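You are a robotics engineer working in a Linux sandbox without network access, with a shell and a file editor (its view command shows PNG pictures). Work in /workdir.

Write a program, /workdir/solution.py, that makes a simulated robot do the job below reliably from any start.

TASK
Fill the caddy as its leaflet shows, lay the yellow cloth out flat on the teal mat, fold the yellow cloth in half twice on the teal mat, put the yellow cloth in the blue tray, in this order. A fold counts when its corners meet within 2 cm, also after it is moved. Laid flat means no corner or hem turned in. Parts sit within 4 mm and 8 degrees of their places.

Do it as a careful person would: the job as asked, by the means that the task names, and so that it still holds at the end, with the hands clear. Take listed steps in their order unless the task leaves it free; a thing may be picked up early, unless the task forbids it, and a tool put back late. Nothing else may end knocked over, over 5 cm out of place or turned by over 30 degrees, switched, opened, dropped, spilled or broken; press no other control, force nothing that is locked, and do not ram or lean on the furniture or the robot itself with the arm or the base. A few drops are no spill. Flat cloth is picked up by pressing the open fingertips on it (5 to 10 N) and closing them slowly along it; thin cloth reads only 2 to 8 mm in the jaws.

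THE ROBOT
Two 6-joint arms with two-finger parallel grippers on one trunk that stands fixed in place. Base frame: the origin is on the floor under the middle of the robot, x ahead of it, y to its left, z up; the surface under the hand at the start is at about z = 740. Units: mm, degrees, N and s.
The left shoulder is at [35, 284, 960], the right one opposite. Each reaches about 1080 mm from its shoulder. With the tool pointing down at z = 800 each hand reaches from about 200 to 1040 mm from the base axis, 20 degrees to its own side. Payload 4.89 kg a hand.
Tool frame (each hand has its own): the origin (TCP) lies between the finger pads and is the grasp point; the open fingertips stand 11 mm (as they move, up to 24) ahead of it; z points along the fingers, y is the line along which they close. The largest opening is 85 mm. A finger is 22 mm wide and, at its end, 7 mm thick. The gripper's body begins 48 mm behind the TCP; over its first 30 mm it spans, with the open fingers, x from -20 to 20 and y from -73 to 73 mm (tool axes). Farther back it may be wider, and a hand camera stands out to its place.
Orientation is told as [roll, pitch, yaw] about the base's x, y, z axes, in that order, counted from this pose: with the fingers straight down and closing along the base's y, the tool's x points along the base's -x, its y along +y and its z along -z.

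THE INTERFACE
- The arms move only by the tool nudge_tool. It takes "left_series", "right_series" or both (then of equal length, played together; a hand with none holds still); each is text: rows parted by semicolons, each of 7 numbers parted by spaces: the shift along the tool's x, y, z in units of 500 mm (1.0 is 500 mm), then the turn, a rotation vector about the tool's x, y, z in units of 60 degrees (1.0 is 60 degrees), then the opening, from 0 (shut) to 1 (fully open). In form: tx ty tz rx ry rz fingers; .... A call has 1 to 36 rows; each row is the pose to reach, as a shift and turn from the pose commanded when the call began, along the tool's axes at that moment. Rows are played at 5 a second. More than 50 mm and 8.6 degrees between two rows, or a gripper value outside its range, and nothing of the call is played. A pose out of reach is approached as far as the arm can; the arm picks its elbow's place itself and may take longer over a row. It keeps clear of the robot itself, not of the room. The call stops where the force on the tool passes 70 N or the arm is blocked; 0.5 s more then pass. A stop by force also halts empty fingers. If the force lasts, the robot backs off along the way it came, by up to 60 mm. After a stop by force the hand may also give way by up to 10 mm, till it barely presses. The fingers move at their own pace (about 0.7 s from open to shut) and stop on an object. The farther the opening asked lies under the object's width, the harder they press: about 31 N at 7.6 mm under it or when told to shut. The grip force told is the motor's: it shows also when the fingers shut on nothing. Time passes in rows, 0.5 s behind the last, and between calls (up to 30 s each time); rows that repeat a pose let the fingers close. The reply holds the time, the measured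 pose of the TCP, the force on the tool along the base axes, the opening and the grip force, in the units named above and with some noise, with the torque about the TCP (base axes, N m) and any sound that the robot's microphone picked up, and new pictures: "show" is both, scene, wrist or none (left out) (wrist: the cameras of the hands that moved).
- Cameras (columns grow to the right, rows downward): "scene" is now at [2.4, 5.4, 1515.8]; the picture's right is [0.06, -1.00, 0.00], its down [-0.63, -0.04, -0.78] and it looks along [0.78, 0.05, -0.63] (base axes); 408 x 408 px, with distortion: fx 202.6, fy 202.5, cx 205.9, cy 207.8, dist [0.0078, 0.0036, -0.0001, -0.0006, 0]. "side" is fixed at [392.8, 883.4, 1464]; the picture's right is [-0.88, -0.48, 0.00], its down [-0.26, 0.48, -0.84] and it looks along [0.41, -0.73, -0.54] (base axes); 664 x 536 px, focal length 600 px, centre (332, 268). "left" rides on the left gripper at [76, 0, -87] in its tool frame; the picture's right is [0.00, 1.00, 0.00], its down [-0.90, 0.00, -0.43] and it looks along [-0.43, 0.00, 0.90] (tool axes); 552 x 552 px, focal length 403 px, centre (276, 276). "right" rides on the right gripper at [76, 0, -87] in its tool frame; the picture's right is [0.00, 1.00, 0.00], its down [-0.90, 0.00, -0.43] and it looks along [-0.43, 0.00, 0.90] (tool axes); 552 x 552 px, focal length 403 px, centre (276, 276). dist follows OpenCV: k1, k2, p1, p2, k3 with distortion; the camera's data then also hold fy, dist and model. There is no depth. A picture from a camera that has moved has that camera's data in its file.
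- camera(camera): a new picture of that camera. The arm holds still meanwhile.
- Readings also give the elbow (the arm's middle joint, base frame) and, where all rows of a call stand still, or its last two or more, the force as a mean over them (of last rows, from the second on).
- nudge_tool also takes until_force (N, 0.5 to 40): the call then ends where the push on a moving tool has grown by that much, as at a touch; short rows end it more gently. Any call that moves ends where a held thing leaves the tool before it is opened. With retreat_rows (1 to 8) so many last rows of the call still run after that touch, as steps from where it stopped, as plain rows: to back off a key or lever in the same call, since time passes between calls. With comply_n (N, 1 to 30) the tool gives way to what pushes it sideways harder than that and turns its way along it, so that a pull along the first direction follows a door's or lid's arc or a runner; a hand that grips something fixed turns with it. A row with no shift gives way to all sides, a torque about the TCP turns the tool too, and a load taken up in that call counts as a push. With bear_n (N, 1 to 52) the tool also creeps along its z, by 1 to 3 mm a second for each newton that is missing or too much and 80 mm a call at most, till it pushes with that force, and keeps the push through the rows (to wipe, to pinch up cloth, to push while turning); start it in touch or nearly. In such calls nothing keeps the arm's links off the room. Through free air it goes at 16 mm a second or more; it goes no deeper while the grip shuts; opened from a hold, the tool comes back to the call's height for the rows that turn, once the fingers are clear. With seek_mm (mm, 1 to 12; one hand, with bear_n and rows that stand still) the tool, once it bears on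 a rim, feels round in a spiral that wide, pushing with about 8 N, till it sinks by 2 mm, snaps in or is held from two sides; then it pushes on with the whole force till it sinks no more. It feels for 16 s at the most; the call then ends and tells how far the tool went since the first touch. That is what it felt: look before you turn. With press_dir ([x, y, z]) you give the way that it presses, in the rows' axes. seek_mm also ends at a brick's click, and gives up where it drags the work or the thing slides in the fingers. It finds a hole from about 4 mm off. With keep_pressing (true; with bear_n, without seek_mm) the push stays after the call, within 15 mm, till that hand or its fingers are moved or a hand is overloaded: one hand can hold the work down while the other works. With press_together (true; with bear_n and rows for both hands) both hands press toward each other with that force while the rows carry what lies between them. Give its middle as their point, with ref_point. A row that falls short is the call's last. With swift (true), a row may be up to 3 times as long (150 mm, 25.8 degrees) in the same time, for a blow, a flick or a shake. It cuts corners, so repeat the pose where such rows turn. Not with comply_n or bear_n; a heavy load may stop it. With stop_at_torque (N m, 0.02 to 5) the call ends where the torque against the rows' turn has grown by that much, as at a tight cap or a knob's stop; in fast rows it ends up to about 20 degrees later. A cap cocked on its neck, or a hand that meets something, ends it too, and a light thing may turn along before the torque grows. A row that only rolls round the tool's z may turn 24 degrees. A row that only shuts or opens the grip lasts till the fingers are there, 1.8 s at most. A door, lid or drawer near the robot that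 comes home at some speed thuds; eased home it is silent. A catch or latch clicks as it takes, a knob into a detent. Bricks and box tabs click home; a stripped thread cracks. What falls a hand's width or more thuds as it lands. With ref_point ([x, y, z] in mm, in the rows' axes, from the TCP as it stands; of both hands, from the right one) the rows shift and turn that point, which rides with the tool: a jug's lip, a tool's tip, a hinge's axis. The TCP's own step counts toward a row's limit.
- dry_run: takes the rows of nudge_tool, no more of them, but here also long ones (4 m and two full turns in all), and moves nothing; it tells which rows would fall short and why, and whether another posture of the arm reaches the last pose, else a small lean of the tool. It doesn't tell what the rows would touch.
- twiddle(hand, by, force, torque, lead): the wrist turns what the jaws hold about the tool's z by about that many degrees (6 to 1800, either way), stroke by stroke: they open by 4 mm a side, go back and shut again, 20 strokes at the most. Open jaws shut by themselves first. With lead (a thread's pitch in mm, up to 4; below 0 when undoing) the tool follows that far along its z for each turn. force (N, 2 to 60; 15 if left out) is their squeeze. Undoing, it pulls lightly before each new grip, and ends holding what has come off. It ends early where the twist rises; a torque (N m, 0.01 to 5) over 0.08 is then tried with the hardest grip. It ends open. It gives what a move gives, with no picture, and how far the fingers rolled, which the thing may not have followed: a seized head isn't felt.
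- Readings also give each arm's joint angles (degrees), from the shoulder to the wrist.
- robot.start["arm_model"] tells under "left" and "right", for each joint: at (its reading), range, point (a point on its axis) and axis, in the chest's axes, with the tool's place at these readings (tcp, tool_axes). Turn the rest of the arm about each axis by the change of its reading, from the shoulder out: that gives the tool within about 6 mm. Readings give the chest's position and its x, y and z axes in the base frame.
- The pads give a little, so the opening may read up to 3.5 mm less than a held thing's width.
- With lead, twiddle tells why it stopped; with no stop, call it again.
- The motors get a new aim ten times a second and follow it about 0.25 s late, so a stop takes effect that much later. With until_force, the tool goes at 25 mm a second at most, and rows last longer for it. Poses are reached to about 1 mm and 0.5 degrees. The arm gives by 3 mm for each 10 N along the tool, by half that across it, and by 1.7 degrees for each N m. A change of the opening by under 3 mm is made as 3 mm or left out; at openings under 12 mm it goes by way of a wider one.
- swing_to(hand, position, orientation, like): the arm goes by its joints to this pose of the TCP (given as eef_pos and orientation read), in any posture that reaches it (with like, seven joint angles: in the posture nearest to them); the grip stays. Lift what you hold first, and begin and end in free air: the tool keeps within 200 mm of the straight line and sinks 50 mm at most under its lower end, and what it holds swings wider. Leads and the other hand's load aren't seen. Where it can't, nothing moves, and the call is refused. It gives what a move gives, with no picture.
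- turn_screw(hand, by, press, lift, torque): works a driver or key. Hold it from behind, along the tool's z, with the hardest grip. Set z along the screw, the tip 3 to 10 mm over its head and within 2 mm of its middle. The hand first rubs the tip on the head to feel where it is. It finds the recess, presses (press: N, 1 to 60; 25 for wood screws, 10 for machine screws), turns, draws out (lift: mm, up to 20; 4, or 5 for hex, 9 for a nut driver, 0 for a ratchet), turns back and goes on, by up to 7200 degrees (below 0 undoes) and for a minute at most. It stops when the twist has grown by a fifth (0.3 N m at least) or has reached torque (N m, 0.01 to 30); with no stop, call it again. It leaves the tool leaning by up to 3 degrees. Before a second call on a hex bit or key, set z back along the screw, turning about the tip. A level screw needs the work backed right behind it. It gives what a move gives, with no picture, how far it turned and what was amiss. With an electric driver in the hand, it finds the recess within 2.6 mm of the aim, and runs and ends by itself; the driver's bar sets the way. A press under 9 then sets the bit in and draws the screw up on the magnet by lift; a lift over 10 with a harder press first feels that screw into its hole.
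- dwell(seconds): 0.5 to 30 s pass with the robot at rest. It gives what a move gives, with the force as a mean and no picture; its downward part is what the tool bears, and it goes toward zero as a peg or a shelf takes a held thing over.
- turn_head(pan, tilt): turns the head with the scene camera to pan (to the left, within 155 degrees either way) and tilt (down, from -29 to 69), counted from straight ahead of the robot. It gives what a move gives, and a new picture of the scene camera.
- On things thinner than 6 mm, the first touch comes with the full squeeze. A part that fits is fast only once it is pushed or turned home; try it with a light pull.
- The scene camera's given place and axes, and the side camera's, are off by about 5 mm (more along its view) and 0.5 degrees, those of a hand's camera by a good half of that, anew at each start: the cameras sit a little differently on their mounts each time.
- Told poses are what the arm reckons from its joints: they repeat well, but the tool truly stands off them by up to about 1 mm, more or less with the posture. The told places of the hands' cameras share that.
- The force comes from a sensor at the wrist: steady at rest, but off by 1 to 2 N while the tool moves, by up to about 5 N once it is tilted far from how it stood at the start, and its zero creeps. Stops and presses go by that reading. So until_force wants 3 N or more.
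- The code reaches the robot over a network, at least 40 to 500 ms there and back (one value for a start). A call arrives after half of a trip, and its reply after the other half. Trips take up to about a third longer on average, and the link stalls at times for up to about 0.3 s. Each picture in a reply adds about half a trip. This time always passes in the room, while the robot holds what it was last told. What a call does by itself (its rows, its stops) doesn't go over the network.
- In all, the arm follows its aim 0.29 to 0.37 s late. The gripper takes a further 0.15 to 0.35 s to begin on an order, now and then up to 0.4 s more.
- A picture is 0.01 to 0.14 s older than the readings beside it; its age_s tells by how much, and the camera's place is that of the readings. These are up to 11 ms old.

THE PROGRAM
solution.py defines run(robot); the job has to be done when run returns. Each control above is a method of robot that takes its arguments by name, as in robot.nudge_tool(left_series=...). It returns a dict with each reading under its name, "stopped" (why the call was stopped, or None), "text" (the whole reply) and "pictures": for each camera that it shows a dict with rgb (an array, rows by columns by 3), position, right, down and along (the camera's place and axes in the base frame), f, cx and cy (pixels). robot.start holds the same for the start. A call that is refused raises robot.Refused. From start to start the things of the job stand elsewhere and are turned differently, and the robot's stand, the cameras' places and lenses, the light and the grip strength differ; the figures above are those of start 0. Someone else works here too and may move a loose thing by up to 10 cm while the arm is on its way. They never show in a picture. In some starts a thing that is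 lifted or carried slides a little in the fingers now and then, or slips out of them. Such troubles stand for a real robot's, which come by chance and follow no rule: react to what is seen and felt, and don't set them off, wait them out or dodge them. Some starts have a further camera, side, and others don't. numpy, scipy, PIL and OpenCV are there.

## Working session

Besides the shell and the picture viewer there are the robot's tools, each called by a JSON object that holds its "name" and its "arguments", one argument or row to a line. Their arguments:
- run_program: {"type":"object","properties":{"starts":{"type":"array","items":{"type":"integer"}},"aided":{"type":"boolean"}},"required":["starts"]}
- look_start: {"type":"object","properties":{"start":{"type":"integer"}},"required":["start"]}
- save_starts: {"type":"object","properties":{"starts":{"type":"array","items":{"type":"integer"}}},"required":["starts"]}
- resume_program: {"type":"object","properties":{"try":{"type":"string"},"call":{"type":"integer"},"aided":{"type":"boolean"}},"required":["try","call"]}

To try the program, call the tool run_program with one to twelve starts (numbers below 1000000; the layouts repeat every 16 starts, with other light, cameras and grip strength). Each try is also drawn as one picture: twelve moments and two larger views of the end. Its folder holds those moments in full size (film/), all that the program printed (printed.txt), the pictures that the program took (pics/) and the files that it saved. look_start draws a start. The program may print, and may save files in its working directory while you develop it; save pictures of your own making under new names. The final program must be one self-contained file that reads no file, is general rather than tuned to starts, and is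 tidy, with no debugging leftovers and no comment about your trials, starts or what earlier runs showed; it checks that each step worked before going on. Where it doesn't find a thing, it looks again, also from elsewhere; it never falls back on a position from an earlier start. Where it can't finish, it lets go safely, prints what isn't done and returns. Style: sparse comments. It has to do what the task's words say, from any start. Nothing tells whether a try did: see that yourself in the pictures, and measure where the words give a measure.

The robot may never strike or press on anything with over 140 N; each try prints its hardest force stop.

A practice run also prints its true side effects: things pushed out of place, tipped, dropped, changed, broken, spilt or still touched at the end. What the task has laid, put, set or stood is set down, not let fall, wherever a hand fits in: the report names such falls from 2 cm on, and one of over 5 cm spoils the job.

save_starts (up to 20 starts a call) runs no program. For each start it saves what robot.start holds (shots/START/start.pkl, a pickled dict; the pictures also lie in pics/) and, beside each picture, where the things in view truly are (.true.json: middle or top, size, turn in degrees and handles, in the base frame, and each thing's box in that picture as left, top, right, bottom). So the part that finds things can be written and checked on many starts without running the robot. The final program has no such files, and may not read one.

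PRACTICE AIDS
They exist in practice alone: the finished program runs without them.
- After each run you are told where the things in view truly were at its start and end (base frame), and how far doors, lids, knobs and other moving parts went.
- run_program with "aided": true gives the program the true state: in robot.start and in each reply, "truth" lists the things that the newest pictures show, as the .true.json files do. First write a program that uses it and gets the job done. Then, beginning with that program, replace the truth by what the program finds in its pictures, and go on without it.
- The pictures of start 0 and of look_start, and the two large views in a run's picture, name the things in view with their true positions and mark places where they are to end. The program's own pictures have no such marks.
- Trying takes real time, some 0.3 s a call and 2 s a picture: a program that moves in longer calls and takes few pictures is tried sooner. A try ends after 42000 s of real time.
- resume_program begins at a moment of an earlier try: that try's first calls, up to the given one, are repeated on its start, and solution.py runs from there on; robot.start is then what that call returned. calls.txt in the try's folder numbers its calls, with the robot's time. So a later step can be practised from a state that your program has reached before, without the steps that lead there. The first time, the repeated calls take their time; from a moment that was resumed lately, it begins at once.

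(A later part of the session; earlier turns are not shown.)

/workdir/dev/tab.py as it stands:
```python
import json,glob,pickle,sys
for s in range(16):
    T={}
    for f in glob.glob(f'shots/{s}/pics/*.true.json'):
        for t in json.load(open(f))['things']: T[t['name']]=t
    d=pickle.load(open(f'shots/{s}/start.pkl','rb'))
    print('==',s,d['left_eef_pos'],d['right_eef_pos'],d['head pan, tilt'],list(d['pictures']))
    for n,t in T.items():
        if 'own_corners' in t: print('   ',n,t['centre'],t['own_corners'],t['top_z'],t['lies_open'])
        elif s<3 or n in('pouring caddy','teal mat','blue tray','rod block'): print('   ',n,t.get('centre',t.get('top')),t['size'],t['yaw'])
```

View /workdir/out/side0.png

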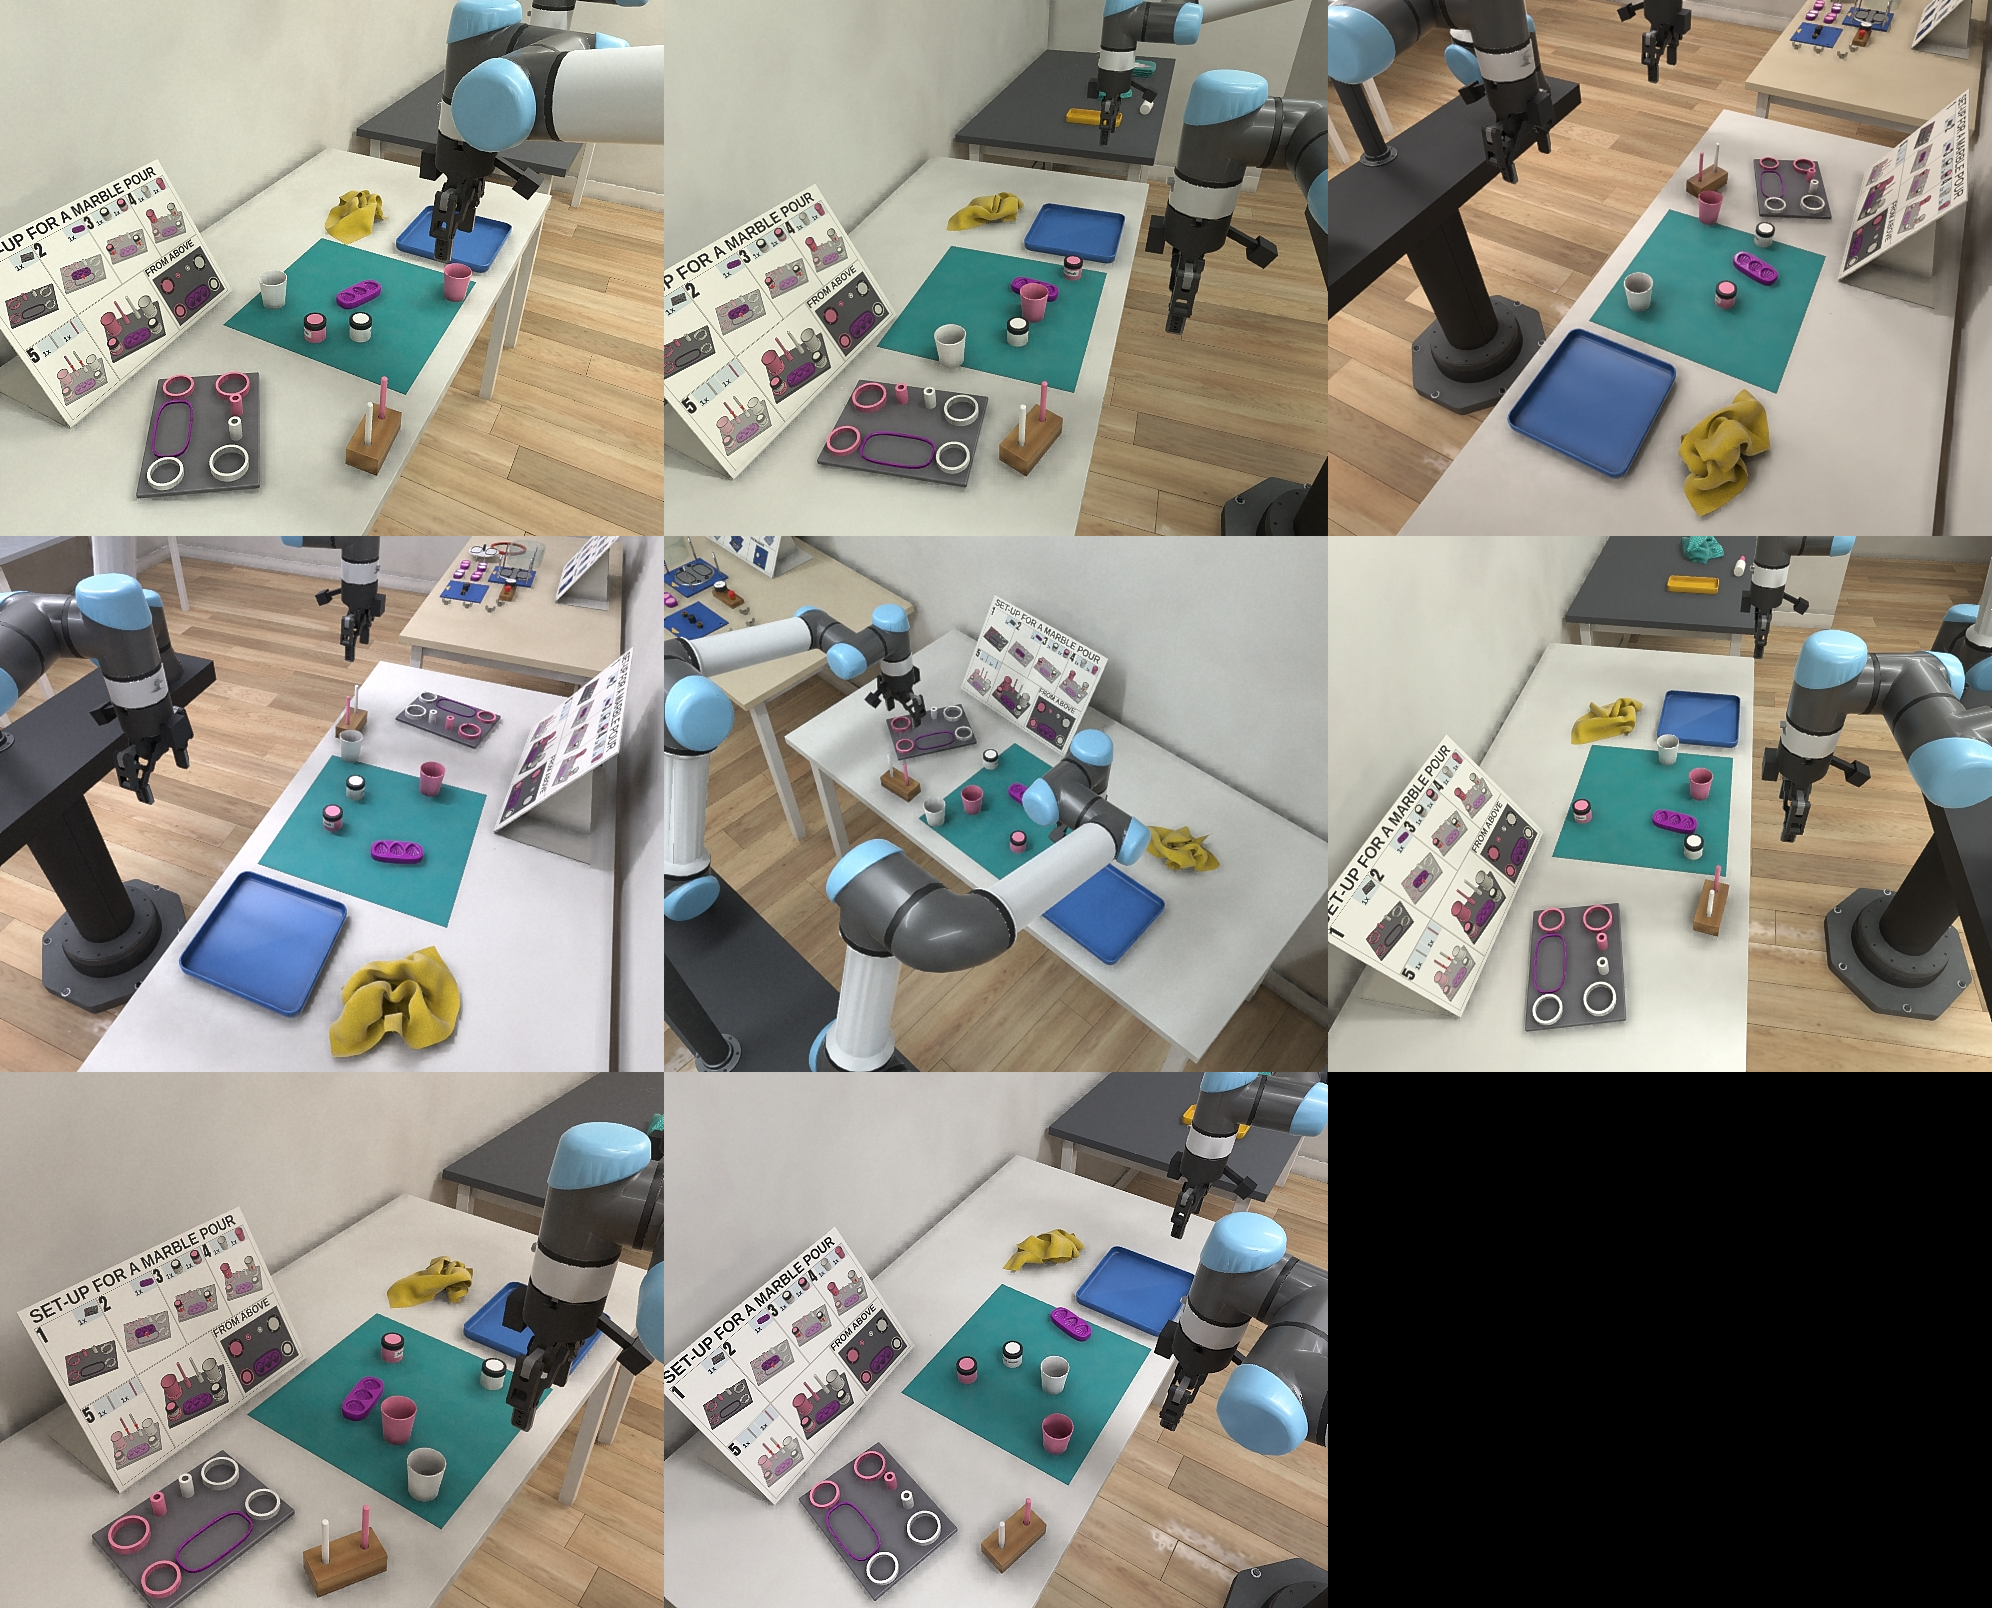

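View /workdir/out/side1.png

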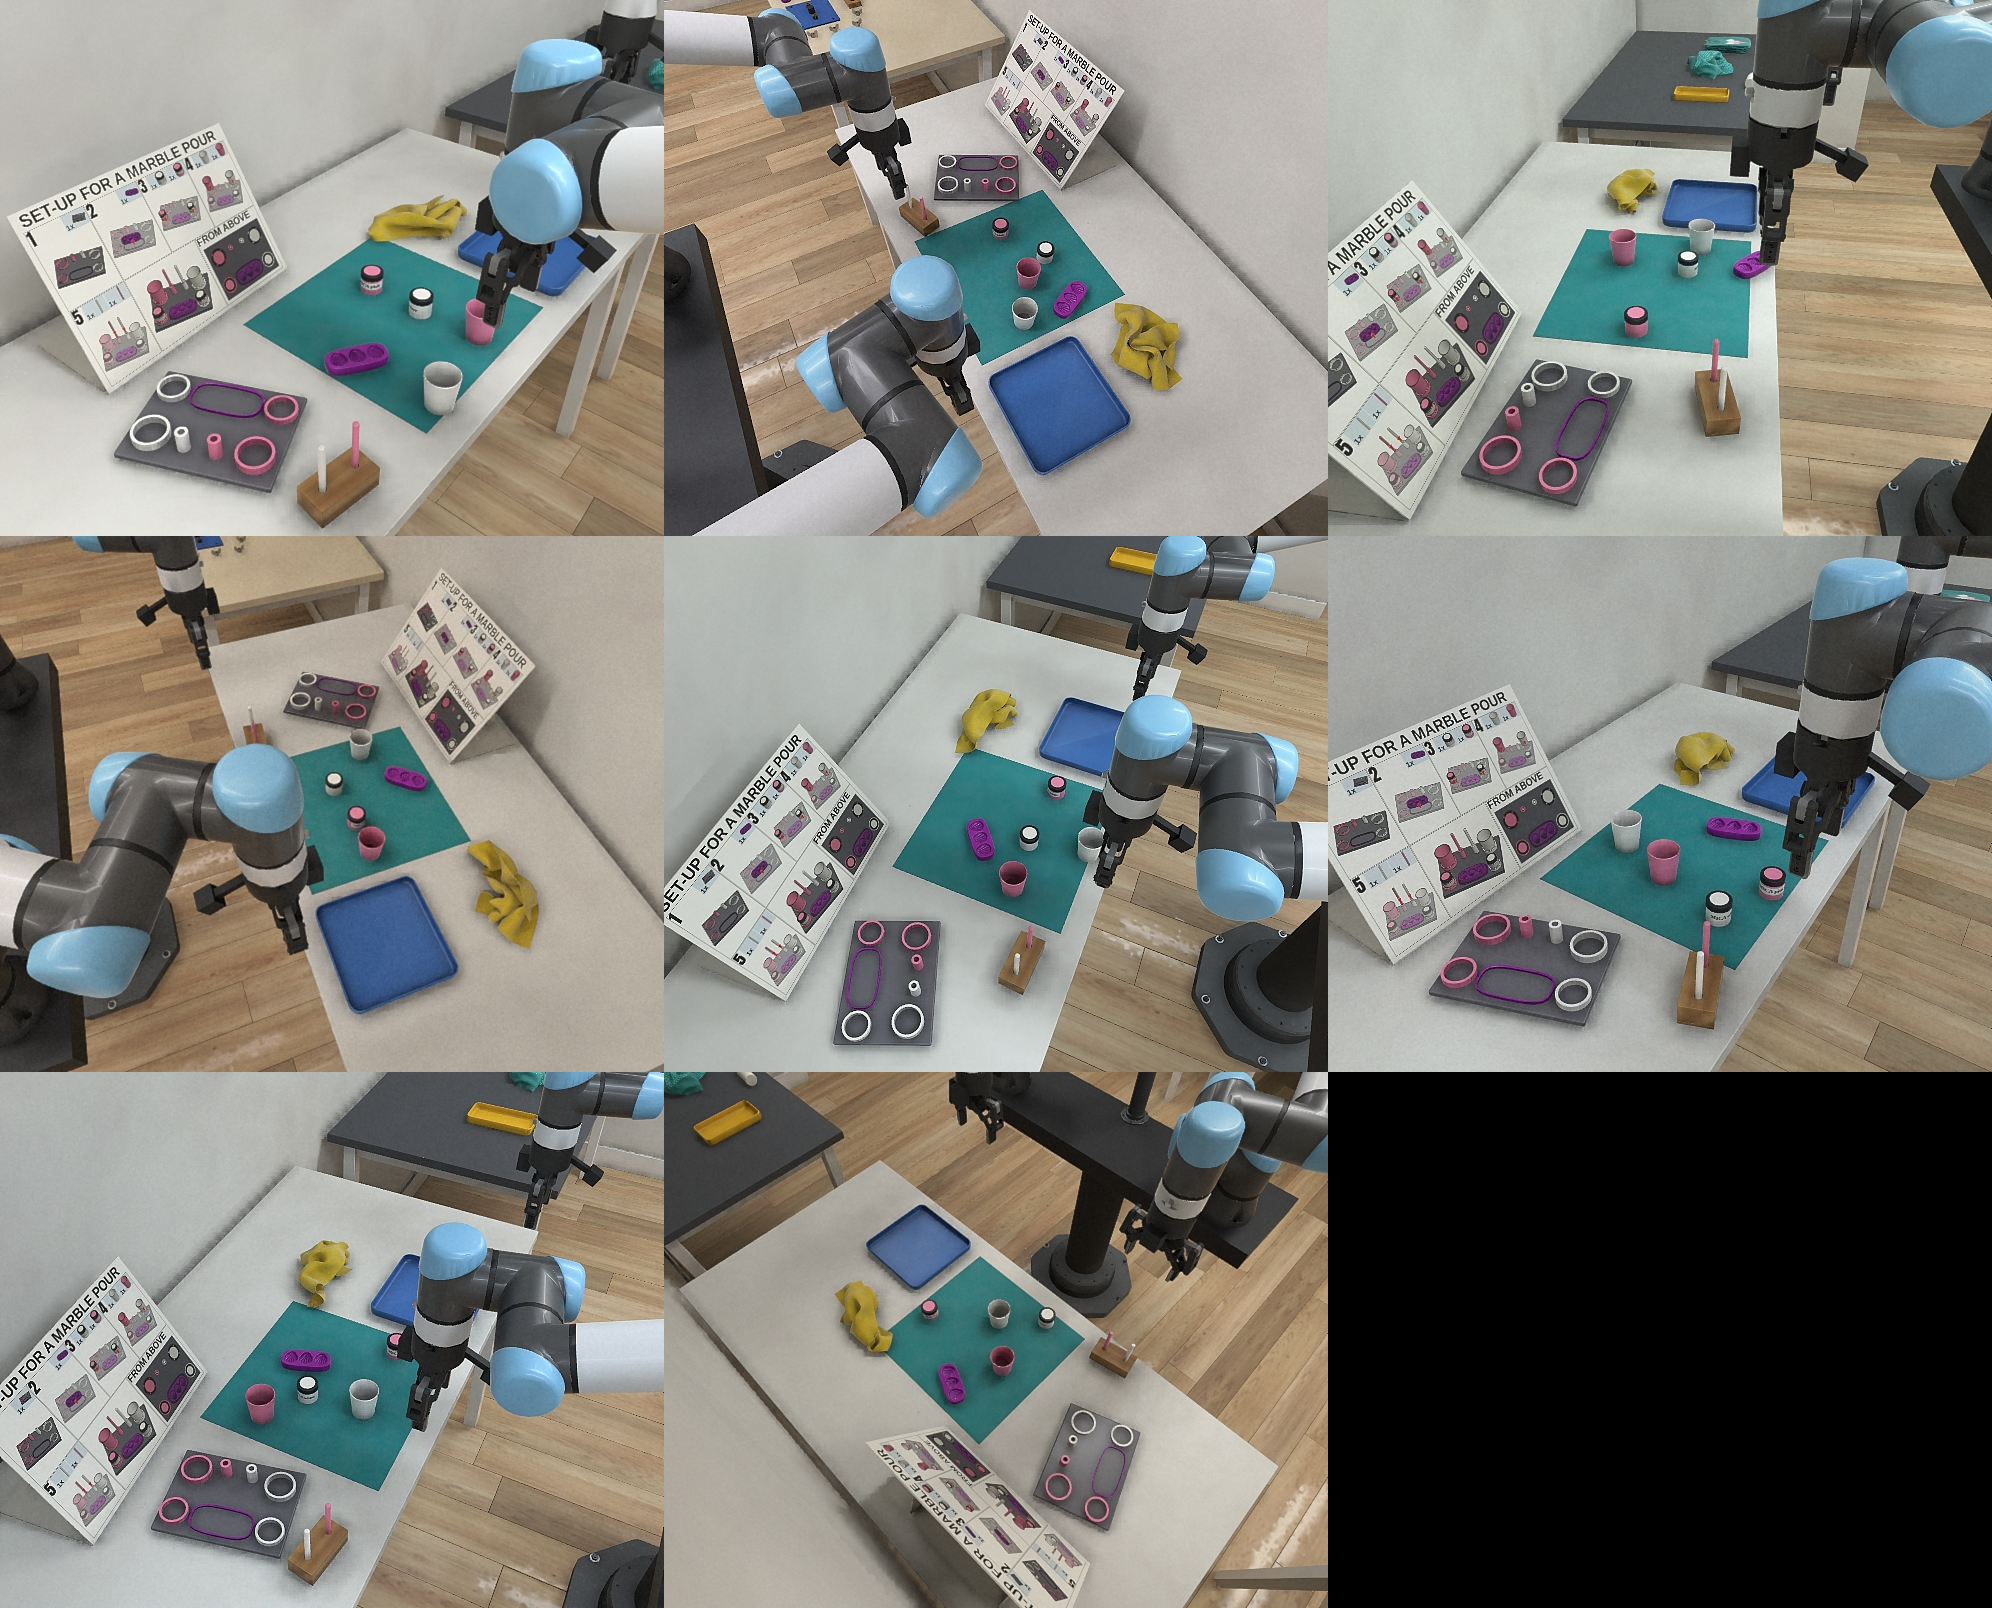

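{"name": "look_start", "arguments": {
  "start": 11
}}

```text
clock: 0.0
left_eef_pos: [556.1, 67.8, 1049.7]
left_orientation: [-0.1, 0.0, -0.3]
left_wrist_force: [0.0, 0.0, 0.0]
left_ft_torque: [0.0, 0.0, 0.0]
left_finger_gap: 85.2
left_gripper_force: 0.0
left_joint angles: [22.7, 14.9, 0.0, 86.7, 101.6, 89.9, 22.4]
left_elbow: [157.9, 371.1, 1370.9]
right_eef_pos: [547.4, -545.6, 1068.6]
right_orientation: [0.0, 0.0, 0.0]
right_wrist_force: [0.0, 0.0, 0.0]
right_ft_torque: [0.0, 0.0, 0.0]
right_finger_gap: 85.2
right_gripper_force: 0.1
right_joint angles: [-29.9, 0.0, 0.0, 101.0, 101.0, 90.0, -29.9]
right_elbow: [64.0, -414.1, 1384.9]
chest position: [-0.1, 0.1, 959.8]
chest axes: [[1.0, 0.0, 0.0], [0.0, 1.0, 0.0], [0.0, 0.0, 1.0]]
head pan, tilt: [-8.6, 43.4]
pictures: runs/002_start11/pics/000_scene.png, runs/002_start11/pics/000_right.png, runs/002_start11/pics/000_left.png, runs/002_start11/pics/000_side.png
```

```bash
cd /workdir; cat > solution.py <<'E'
import numpy as np, os, time, pickle
from scipy.spatial.transform import Rotation as Rot
R0=np.diag([-1.,1,-1])
def ori(r,p,y): return Rot.from_euler('xyz',[r,p,y],degrees=True).as_matrix()@R0
class B:
    def __init__(s,robot):
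        s.r=robot; s.last=robot.start; s.g={'left':1,'right':1}
    def pose(s,h): return np.array(s.last[h+'_eef_pos']),ori(*s.last[h+'_orientation'])
    def go(s,h,p,R,g=None,show=None,**k):
        p0,Q=s.pose(h); g=s.g[h] if g is None else g; s.g[h]=g
        d=Q.T@(np.array(p,float)-p0); w=Rot.from_matrix(Q.T@R).as_rotvec(degrees=True)
        n=int(max(np.linalg.norm(d)/35,np.linalg.norm(w)/7))+1
        rows=[list(d*i/n/500)+list(w*i/n/60)+[g] for i in list(range(1,n+1))+[n]]
        if show: k['show']=show
        s.last=s.r.nudge_tool(**{h+'_series':';'.join(' '.join('%.5f'%v for v in r) for r in rows)},**k)
        print(h,np.round(p,1),s.last[h+'_eef_pos'],s.last[h+'_orientation'],s.last['stopped'],s.last['clock'])
        return s.last
def run(robot):
    print(os.getcwd(), os.listdir('.'), os.path.exists('/workdir/dev/tab.py'))
    b=B(robot)
    T={t['name']:t for t in robot.start['truth']} if isinstance(robot.start['truth'],list) else robot.start['truth']
    print(T)
    b.go('left',[850,330,1000],ori(0,-35,0),show='wrist')
    print(b.last['text'])
    b.go('left',[950,230,930],ori(0,-35,0),show='wrist')
    b.go('left',[950,400,930],ori(0,-35,0),show='wrist')
    b.go('left',[850,415,950],ori(0,0,0),show='wrist')
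    b.go('left',[880,415,900],ori(0,25,0),show='wrist')
    b.go('left',[800,50,1000],ori(0,0,0),show='wrist')
    b.go('left',[800,-18,830],ori(0,0,0),show='wrist')
    b.go('left',[780,110,850],ori(0,0,0),show='wrist')
    b.go('left',[631,311,900],ori(0,0,0),show='wrist')
    b.go('right',[950,-330,900],ori(0,0,0),show='both')
    print(b.last['truth'])
    print(robot.dry_run(right_series='-0.2 0 0 0 0 0 1; -0.4 0 0 0 0 0 1;-0.4 0 -0.4 0 0 0 1')['text'])
E
```

```text
(no output)
```

{"name": "run_program", "arguments": {
  "starts": [0],
  "aided": true
}}

```text
start 0: the program ran to its end; ended at 25 s after 11 calls; force stops 0; side effects: none; picture: runs/003_start0/film.png
truly, at the start (base frame, mm): pouring caddy middle [871.0, 415.0, 762.0], turned 125.0 degrees; three-well mould middle [823.0, -18.0, 750.0], turned 68.0 degrees; pink silicone cup middle [654.0, -118.0, 773.0], turned -98.0 degrees; pink mica pot middle [838.0, 134.0, 762.0], turned 105.0 degrees; pink stirring rod middle [633.0, 283.0, 800.0], turned 4.0 degrees; white silicone cup middle [962.0, 85.0, 773.0], turned 92.0 degrees; white mica pot middle [765.0, 91.0, 762.0], turned -23.0 degrees; white stirring rod middle [629.0, 339.0, 800.0], turned 4.0 degrees; yellow cloth middle [979.0, -329.0, 760.0], its own corners [[910.0, -360.0, 743.0], [994.0, -433.0, 750.0], [1000.0, -312.0, 784.0], [946.0, -191.0, 741.0]], 27% lying open; teal mat top [820.0, 0.0, 742.0], turned -90.0 degrees; pour tray top [730.0, -335.0, 744.0], turned -90.0 degrees; rod block middle [631.0, 311.0, 757.0], turned -86.0 degrees; blue tray middle [730.0, -335.0, 751.0], turned -90.0 degrees
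truly, at the end (base frame, mm): pouring caddy middle [871.0, 415.0, 762.0], turned 125.0 degrees; three-well mould middle [823.0, -18.0, 750.0], turned 68.0 degrees; pink silicone cup middle [654.0, -118.0, 773.0], turned -98.0 degrees; pink mica pot middle [838.0, 134.0, 762.0], turned 105.0 degrees; pink stirring rod middle [633.0, 283.0, 800.0], turned 4.0 degrees; white silicone cup middle [962.0, 85.0, 773.0], turned 92.0 degrees; white mica pot middle [765.0, 91.0, 762.0], turned -23.0 degrees; white stirring rod middle [629.0, 339.0, 800.0], turned 4.0 degrees; yellow cloth middle [979.0, -329.0, 760.0], its own corners [[910.0, -360.0, 743.0], [994.0, -433.0, 750.0], [1000.0, -312.0, 784.0], [946.0, -191.0, 741.0]], 27% lying open; teal mat top [820.0, 0.0, 742.0], turned -90.0 degrees; pour tray top [730.0, -335.0, 744.0], turned -90.0 degrees; rod block middle [631.0, 311.0, 757.0], turned -86.0 degrees; blue tray middle [730.0, -335.0, 751.0], turned -90.0 degrees
.5] [-0.1, 19.4, 0.0] None 11.2
left [ 800   50 1000] [798.0, 50.3, 999.1] [0.2, 0.0, -0.1] None 14.6
left [800 -18 830] [800.1, -18.5, 829.9] [0.2, 0.1, -0.1] None 16.9
left [780 110 850] [779.6, 110.4, 849.4] [-0.4, 0.0, -0.1] None 18.8
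left [631 311 900] [631.3, 310.2, 899.7] [-0.1, -0.2, -0.1] None 21.6
right [ 950 -330  900] [949.9, -330.4, 899.9] [-0.1, 0.0, 0.0] None 24.9
[{'name': 'pouring caddy', 'centre': [871.0, 415.0, 762.0], 'size': [230.0, 170.0, 44.0], 'yaw': 125.0, 'tilt': 0, 'foot_top_z': [740.0, 784.0]}, {'name': 'three-well mould', 'centre': [823.0, -18.0, 750.0], 'size': [102.0, 47.0, 16.0], 'yaw': 68.0, 'tilt': 0, 'foot_top_z': [742.0, 758.0]}, {'name': 'pink silicone cup', 'centre': [654.0, -118.0, 773.0], 'size': [56.0, 55.0, 62.0], 'yaw': -98.0, 'tilt': 0, 'foot_top_z': [742.0, 804.0]}, {'name': 'pink mica pot', 'centre': [838.0, 134.0, 762.0], 'size': [42.0, 42.0, 41.0], 'yaw': 105.0, 'tilt': 0, 'foot_top_z': [742.0, 783.0]}, {'name': 'pink stirring rod', 'centre': [633.0, 283.0, 800.0], 'size': [9.0, 9.0, 110.0], 'yaw': 4.0, 'tilt': 0, 'foot_top_z': [745.0, 855.0]}, {'name': 'white silicone cup', 'centre': [962.0, 85.0, 773.0], 'size': [56.0, 55.0, 62.0], 'yaw': 92.0, 'tilt': 0, 'foot_top_z': [742.0, 804.0]}, {'name': 'white mica pot', 'centre': [765.0, 91.0, 762.0], 'size': [42.0, 42.0, 41.0], 'yaw': -23.0, 'tilt': 0, 'foot_top_z': [742.0, 783.0]}, {'name': 'white stirring rod', 'centre': [629.0, 339.0, 800.0], 'size': [9.0, 9.0, 110.0], 'yaw': 4.0, 'tilt': 0, 'foot_top_z': [745.0, 855.0]}, {'name': 'yellow cloth', 'centre': [979.0, -329.0, 760.0], 'corners': [[946.0, -191.0, 741.0], [910.0, -360.0, 743.0], [994.0, -433.0, 750.0], [1038.0, -255.0, 741.0]], 'top_z': 799.0, 'own_corners': [[910.0, -360.0, 743.0], [994.0, -433.0, 750.0], [1000.0, -312.0, 784.0], [946.0, -191.0, 741.0]], 'lies_open': 0.27}, {'name': 'teal mat', 'top': [820.0, 0.0, 742.0], 'size': [380.0, 380.0], 'yaw': -90.0}, {'name': 'pour tray', 'top': [730.0, -335.0, 744.0], 'size': [214.0, 214.0], 'yaw': -90.0},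 {'name': 'rod block', 'centre': [631.0, 311.0, 757.0], 'size': [100.0, 50.0, 35.0], 'yaw': -86.0, 'tilt': 0, 'foot_top_z': [740.0, 775.0]}, {'name': 'blue tray', 'centre': [730.0, -335.0, 751.0], 'size': [220.0, 220.0, 22.0], 'yaw': -90.0, 'tilt': 0, 'foot_top_z': [740.0, 762.0]}]
right hand would fall short: row 1, 2, 3 (row 1: joint 3 at its end (1 is at the shoulder); short by 87.0 mm and 0.0 degrees; no clear posture reaches the last pose from here)
```

```bash
cd /workdir; ls -R runs/003_start0; cut -c1-400 runs/003_start0/printed.txt; cat runs/003_start0/calls.txt | cut -c1-200; cd runs/003_start0/pics; python3 -c "
from PIL import Image
import glob
fs=sorted(glob.glob('*_left.png'))+sorted(glob.glob('*_right.png'))
print(fs)
im=Image.new('RGB',(552*4,552*3))
for i,f in enumerate(fs): im.paste(Image.open(f),((i%4)*552,(i//4)*552))
im.save('/workdir/out/m.png')"
```

```text
runs/003_start0:
calls.txt
film
film.png
pics
printed.txt
solution.py

runs/003_start0/film:
00_0s.png
01_0s.png
02_7s.png
03_7s.png
04_15s.png
05_15s.png
06_22s.png
07_22s.png
08_25s.png
09_25s.png
10_25s.png
11_25s.png

runs/003_start0/pics:
000_left.json
000_left.png
000_right.json
000_right.png
000_scene.json
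000_scene.png
000_side.json
000_side.png
001_left.json
001_left.png
002_left.json
002_left.png
003_left.json
003_left.png
005_left.json
005_left.png
006_left.json
006_left.png
007_left.json
007_left.png
009_left.json
009_left.png
010_left.json
010_left.png
011_left.json
011_left.png
013_right.json
013_right.png
013_scene.json
013_scene.png
/workdir/runs/003_start0 ['.link', 'solution.py', 'printed.txt', 'pics'] True
{'pouring caddy': {'name': 'pouring caddy', 'centre': [871.0, 415.0, 762.0], 'size': [230.0, 170.0, 44.0], 'yaw': 125.0, 'tilt': 0, 'foot_top_z': [740.0, 784.0]}, 'three-well mould': {'name': 'three-well mould', 'centre': [823.0, -18.0, 750.0], 'size': [102.0, 47.0, 16.0], 'yaw': 68.0, 'tilt': 0, 'foot_top_z': [742.0, 758.0]}, 'pink silicone cup': {'name': 'pink silicone cup', 'centre': [654.0, -1
left [ 850  330 1000] [850.3, 330.3, 999.7] [-0.2, -34.8, 0.1] None 2.8
clock: 2.8
left_eef_pos: [850.3, 330.3, 999.7]
left_orientation: [-0.2, -34.8, 0.1]
left_wrist_force: [0.2, 0.6, 0.0]
left_ft_torque: [-0.07, 0.02, -0.05]
left_finger_gap: 85.3
left_gripper_force: 0.0
left_joint angles: [-4.0, 30.6, 0.0, 87.5, 152.8, 87.6, -3.2]
left_elbow: [276.0, 427.9, 1325.8]
right_eef_pos: [610.1, -351.8, 1076.1]
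right_orientation: [-0.1, -0.1, -0.1]
right_wrist_force: [-0.1, 0.0, -0.2]
right_ft_torque: [0.01, -0.01, -0.01]
right_finger_gap: 85.3
right_gripper_force: 0.1
right_joint angles: [-6.9, 6.9, 0.0, 92.5, 99.5, 90.1, -6.8]
right_elbow: [112.0, -419.2, 1382.0]
left joints allow a turn about the tool's z of: [170.0, -170.0]
chest position: [0.0, -0.0, 960.0]
chest axes: [[1.0, 0.0, 0.0001], [0.0, 1.0, 0.0], [-0.0001, 0.0, 1.0]]
head pan, tilt: [3.5, 38.8]
left [950 230 930] [950.2, 229.7, 929.9] [0.1, -35.1, 0.0] None 5.0
left [950 400 930] [950.3, 400.4, 930.8] [0.0, -35.1, 0.0] None 7.1
left [850 415 950] [849.0, 414.5, 950.4] [0.1, -0.1, 0.1] None 9.4
left [880 415 900] [873.3, 415.1, 910.5] [-0.1, 19.4, 0.0] None 11.2
left [ 800   50 1000] [798.0, 50.3, 999.1] [0.2, 0.0, -0.1] None 14.6
left [800 -18 830] [800.1, -18.5, 829.9] [0.2, 0.1, -0.1] None 16.9
left [780 110 850] [779.6, 110.4, 849.4] [-0.4, 0.0, -0.1] None 18.8
left [631 311 900] [631.3, 310.2, 899.7] [-0.1, -0.2, -0.1] None 21.6
right [ 950 -330  900] [949.9, -330.4, 899.9] [-0.1, 0.0, 0.0] None 24.9
[{'name': 'pouring caddy', 'centre': [871.0, 415.0, 762.0], 'size': [230.0, 170.0, 44.0], 'yaw': 125.0, 'tilt': 0, 'foot_top_z': [740.0, 784.0]}, {'name': 'three-well mould', 'centre': [823.0, -18.0, 750.0], 'size': [102.0, 47.0, 16.0], 'yaw': 68.0, 'tilt': 0, 'foot_top_z': [742.0, 758.0]}, {'name': 'pink silicone cup', 'centre': [654.0, -118.0, 773.0], 'size': [56.0, 55.0, 62.0], 'yaw': -98.0, 't
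right hand would fall short: row 1, 2, 3 (row 1: joint 3 at its end (1 is at the shoulder); short by 87.0 mm and 0.0 degrees; no clear posture reaches the last pose from here)
1 2.8 s nudge_tool
2 5.0 s nudge_tool
3 7.1 s nudge_tool
4 9.4 s nudge_tool
5 11.2 s nudge_tool
6 14.6 s nudge_tool
7 16.9 s nudge_tool
8 18.8 s nudge_tool
9 21.6 s nudge_tool
10 24.9 s nudge_tool
11 25.2 s dry_run
['000_left.png', '001_left.png', '002_left.png', '003_left.png', '005_left.png', '006_left.png', '007_left.png', '009_left.png', '010_left.png', '011_left.png', '000_right.png', '013_right.png']
```

View /workdir/out/m.png

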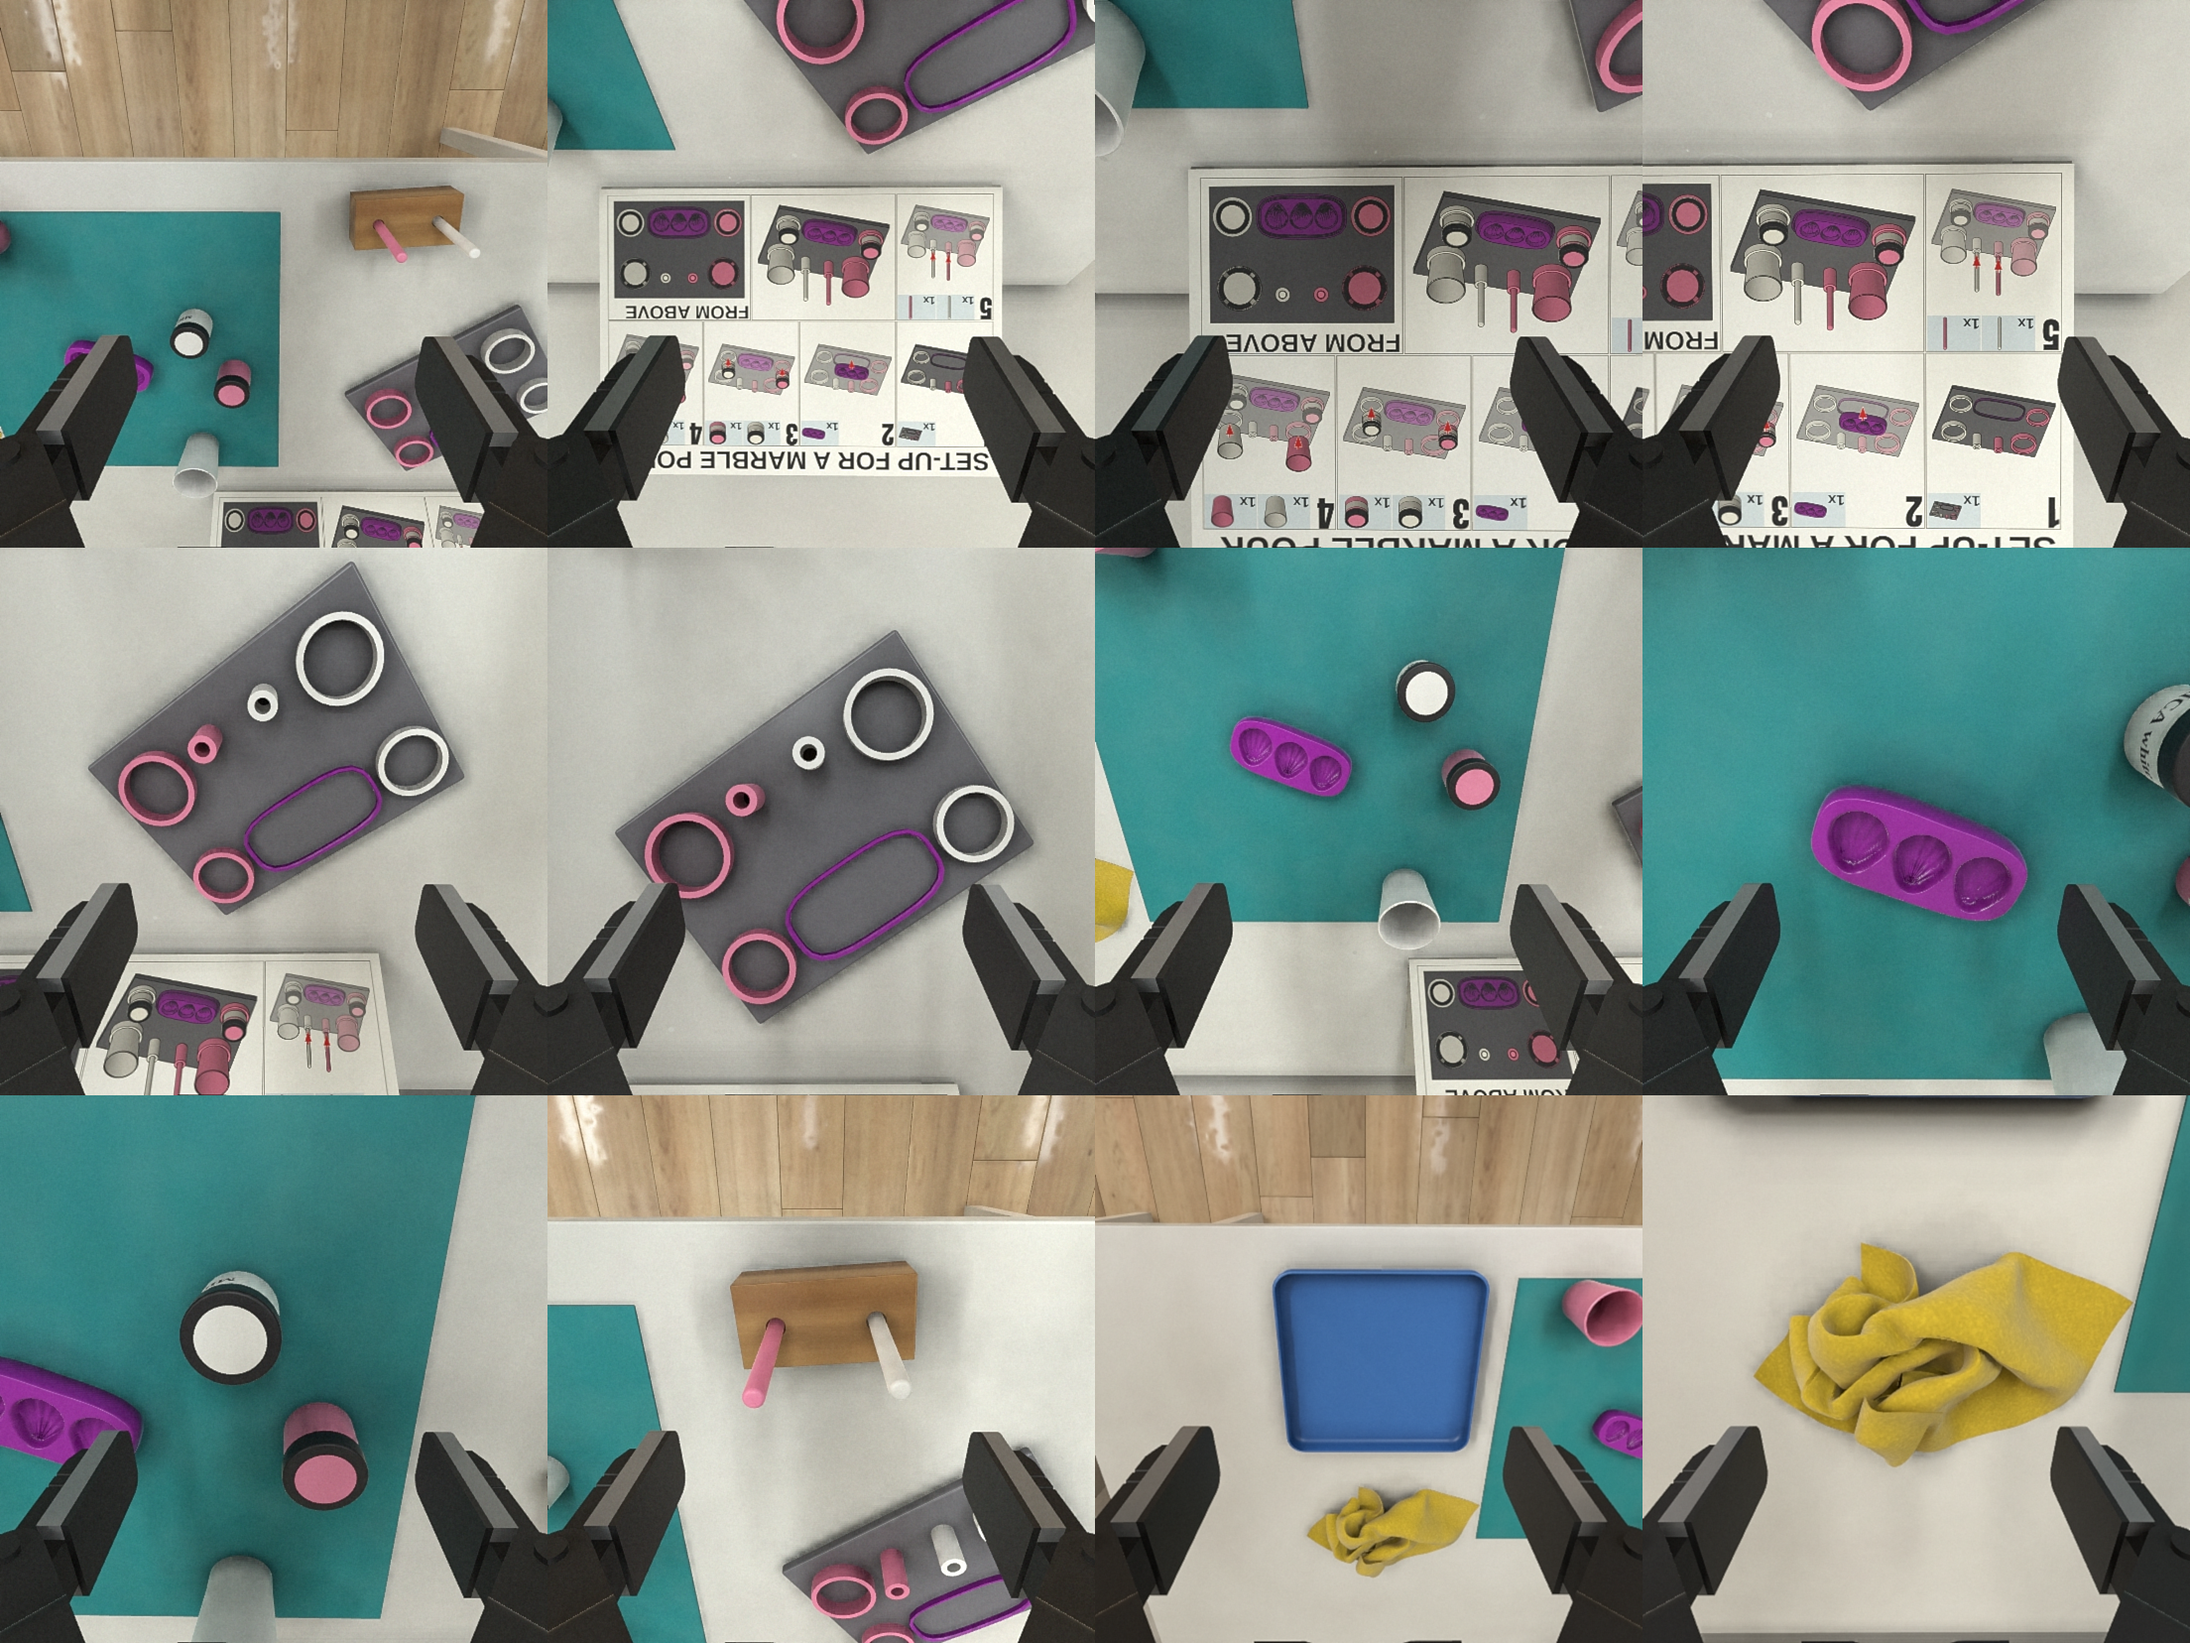

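```bash
cd /workdir/runs/003_start0/pics; python3 -c "
from PIL import Image
a=Image.open('002_left.png').rotate(180).crop((0,180,470,400)).resize((1880,880),Image.LANCZOS)
b=Image.open('009_left.png').crop((150,220,420,400)).resize((1080,720),Image.LANCZOS)
im=Image.new('RGB',(1880,1600)); im.paste(a,(0,0)); im.paste(b,(0,880))
im.save('/workdir/out/m.png')"
```

```text
(no output)
```

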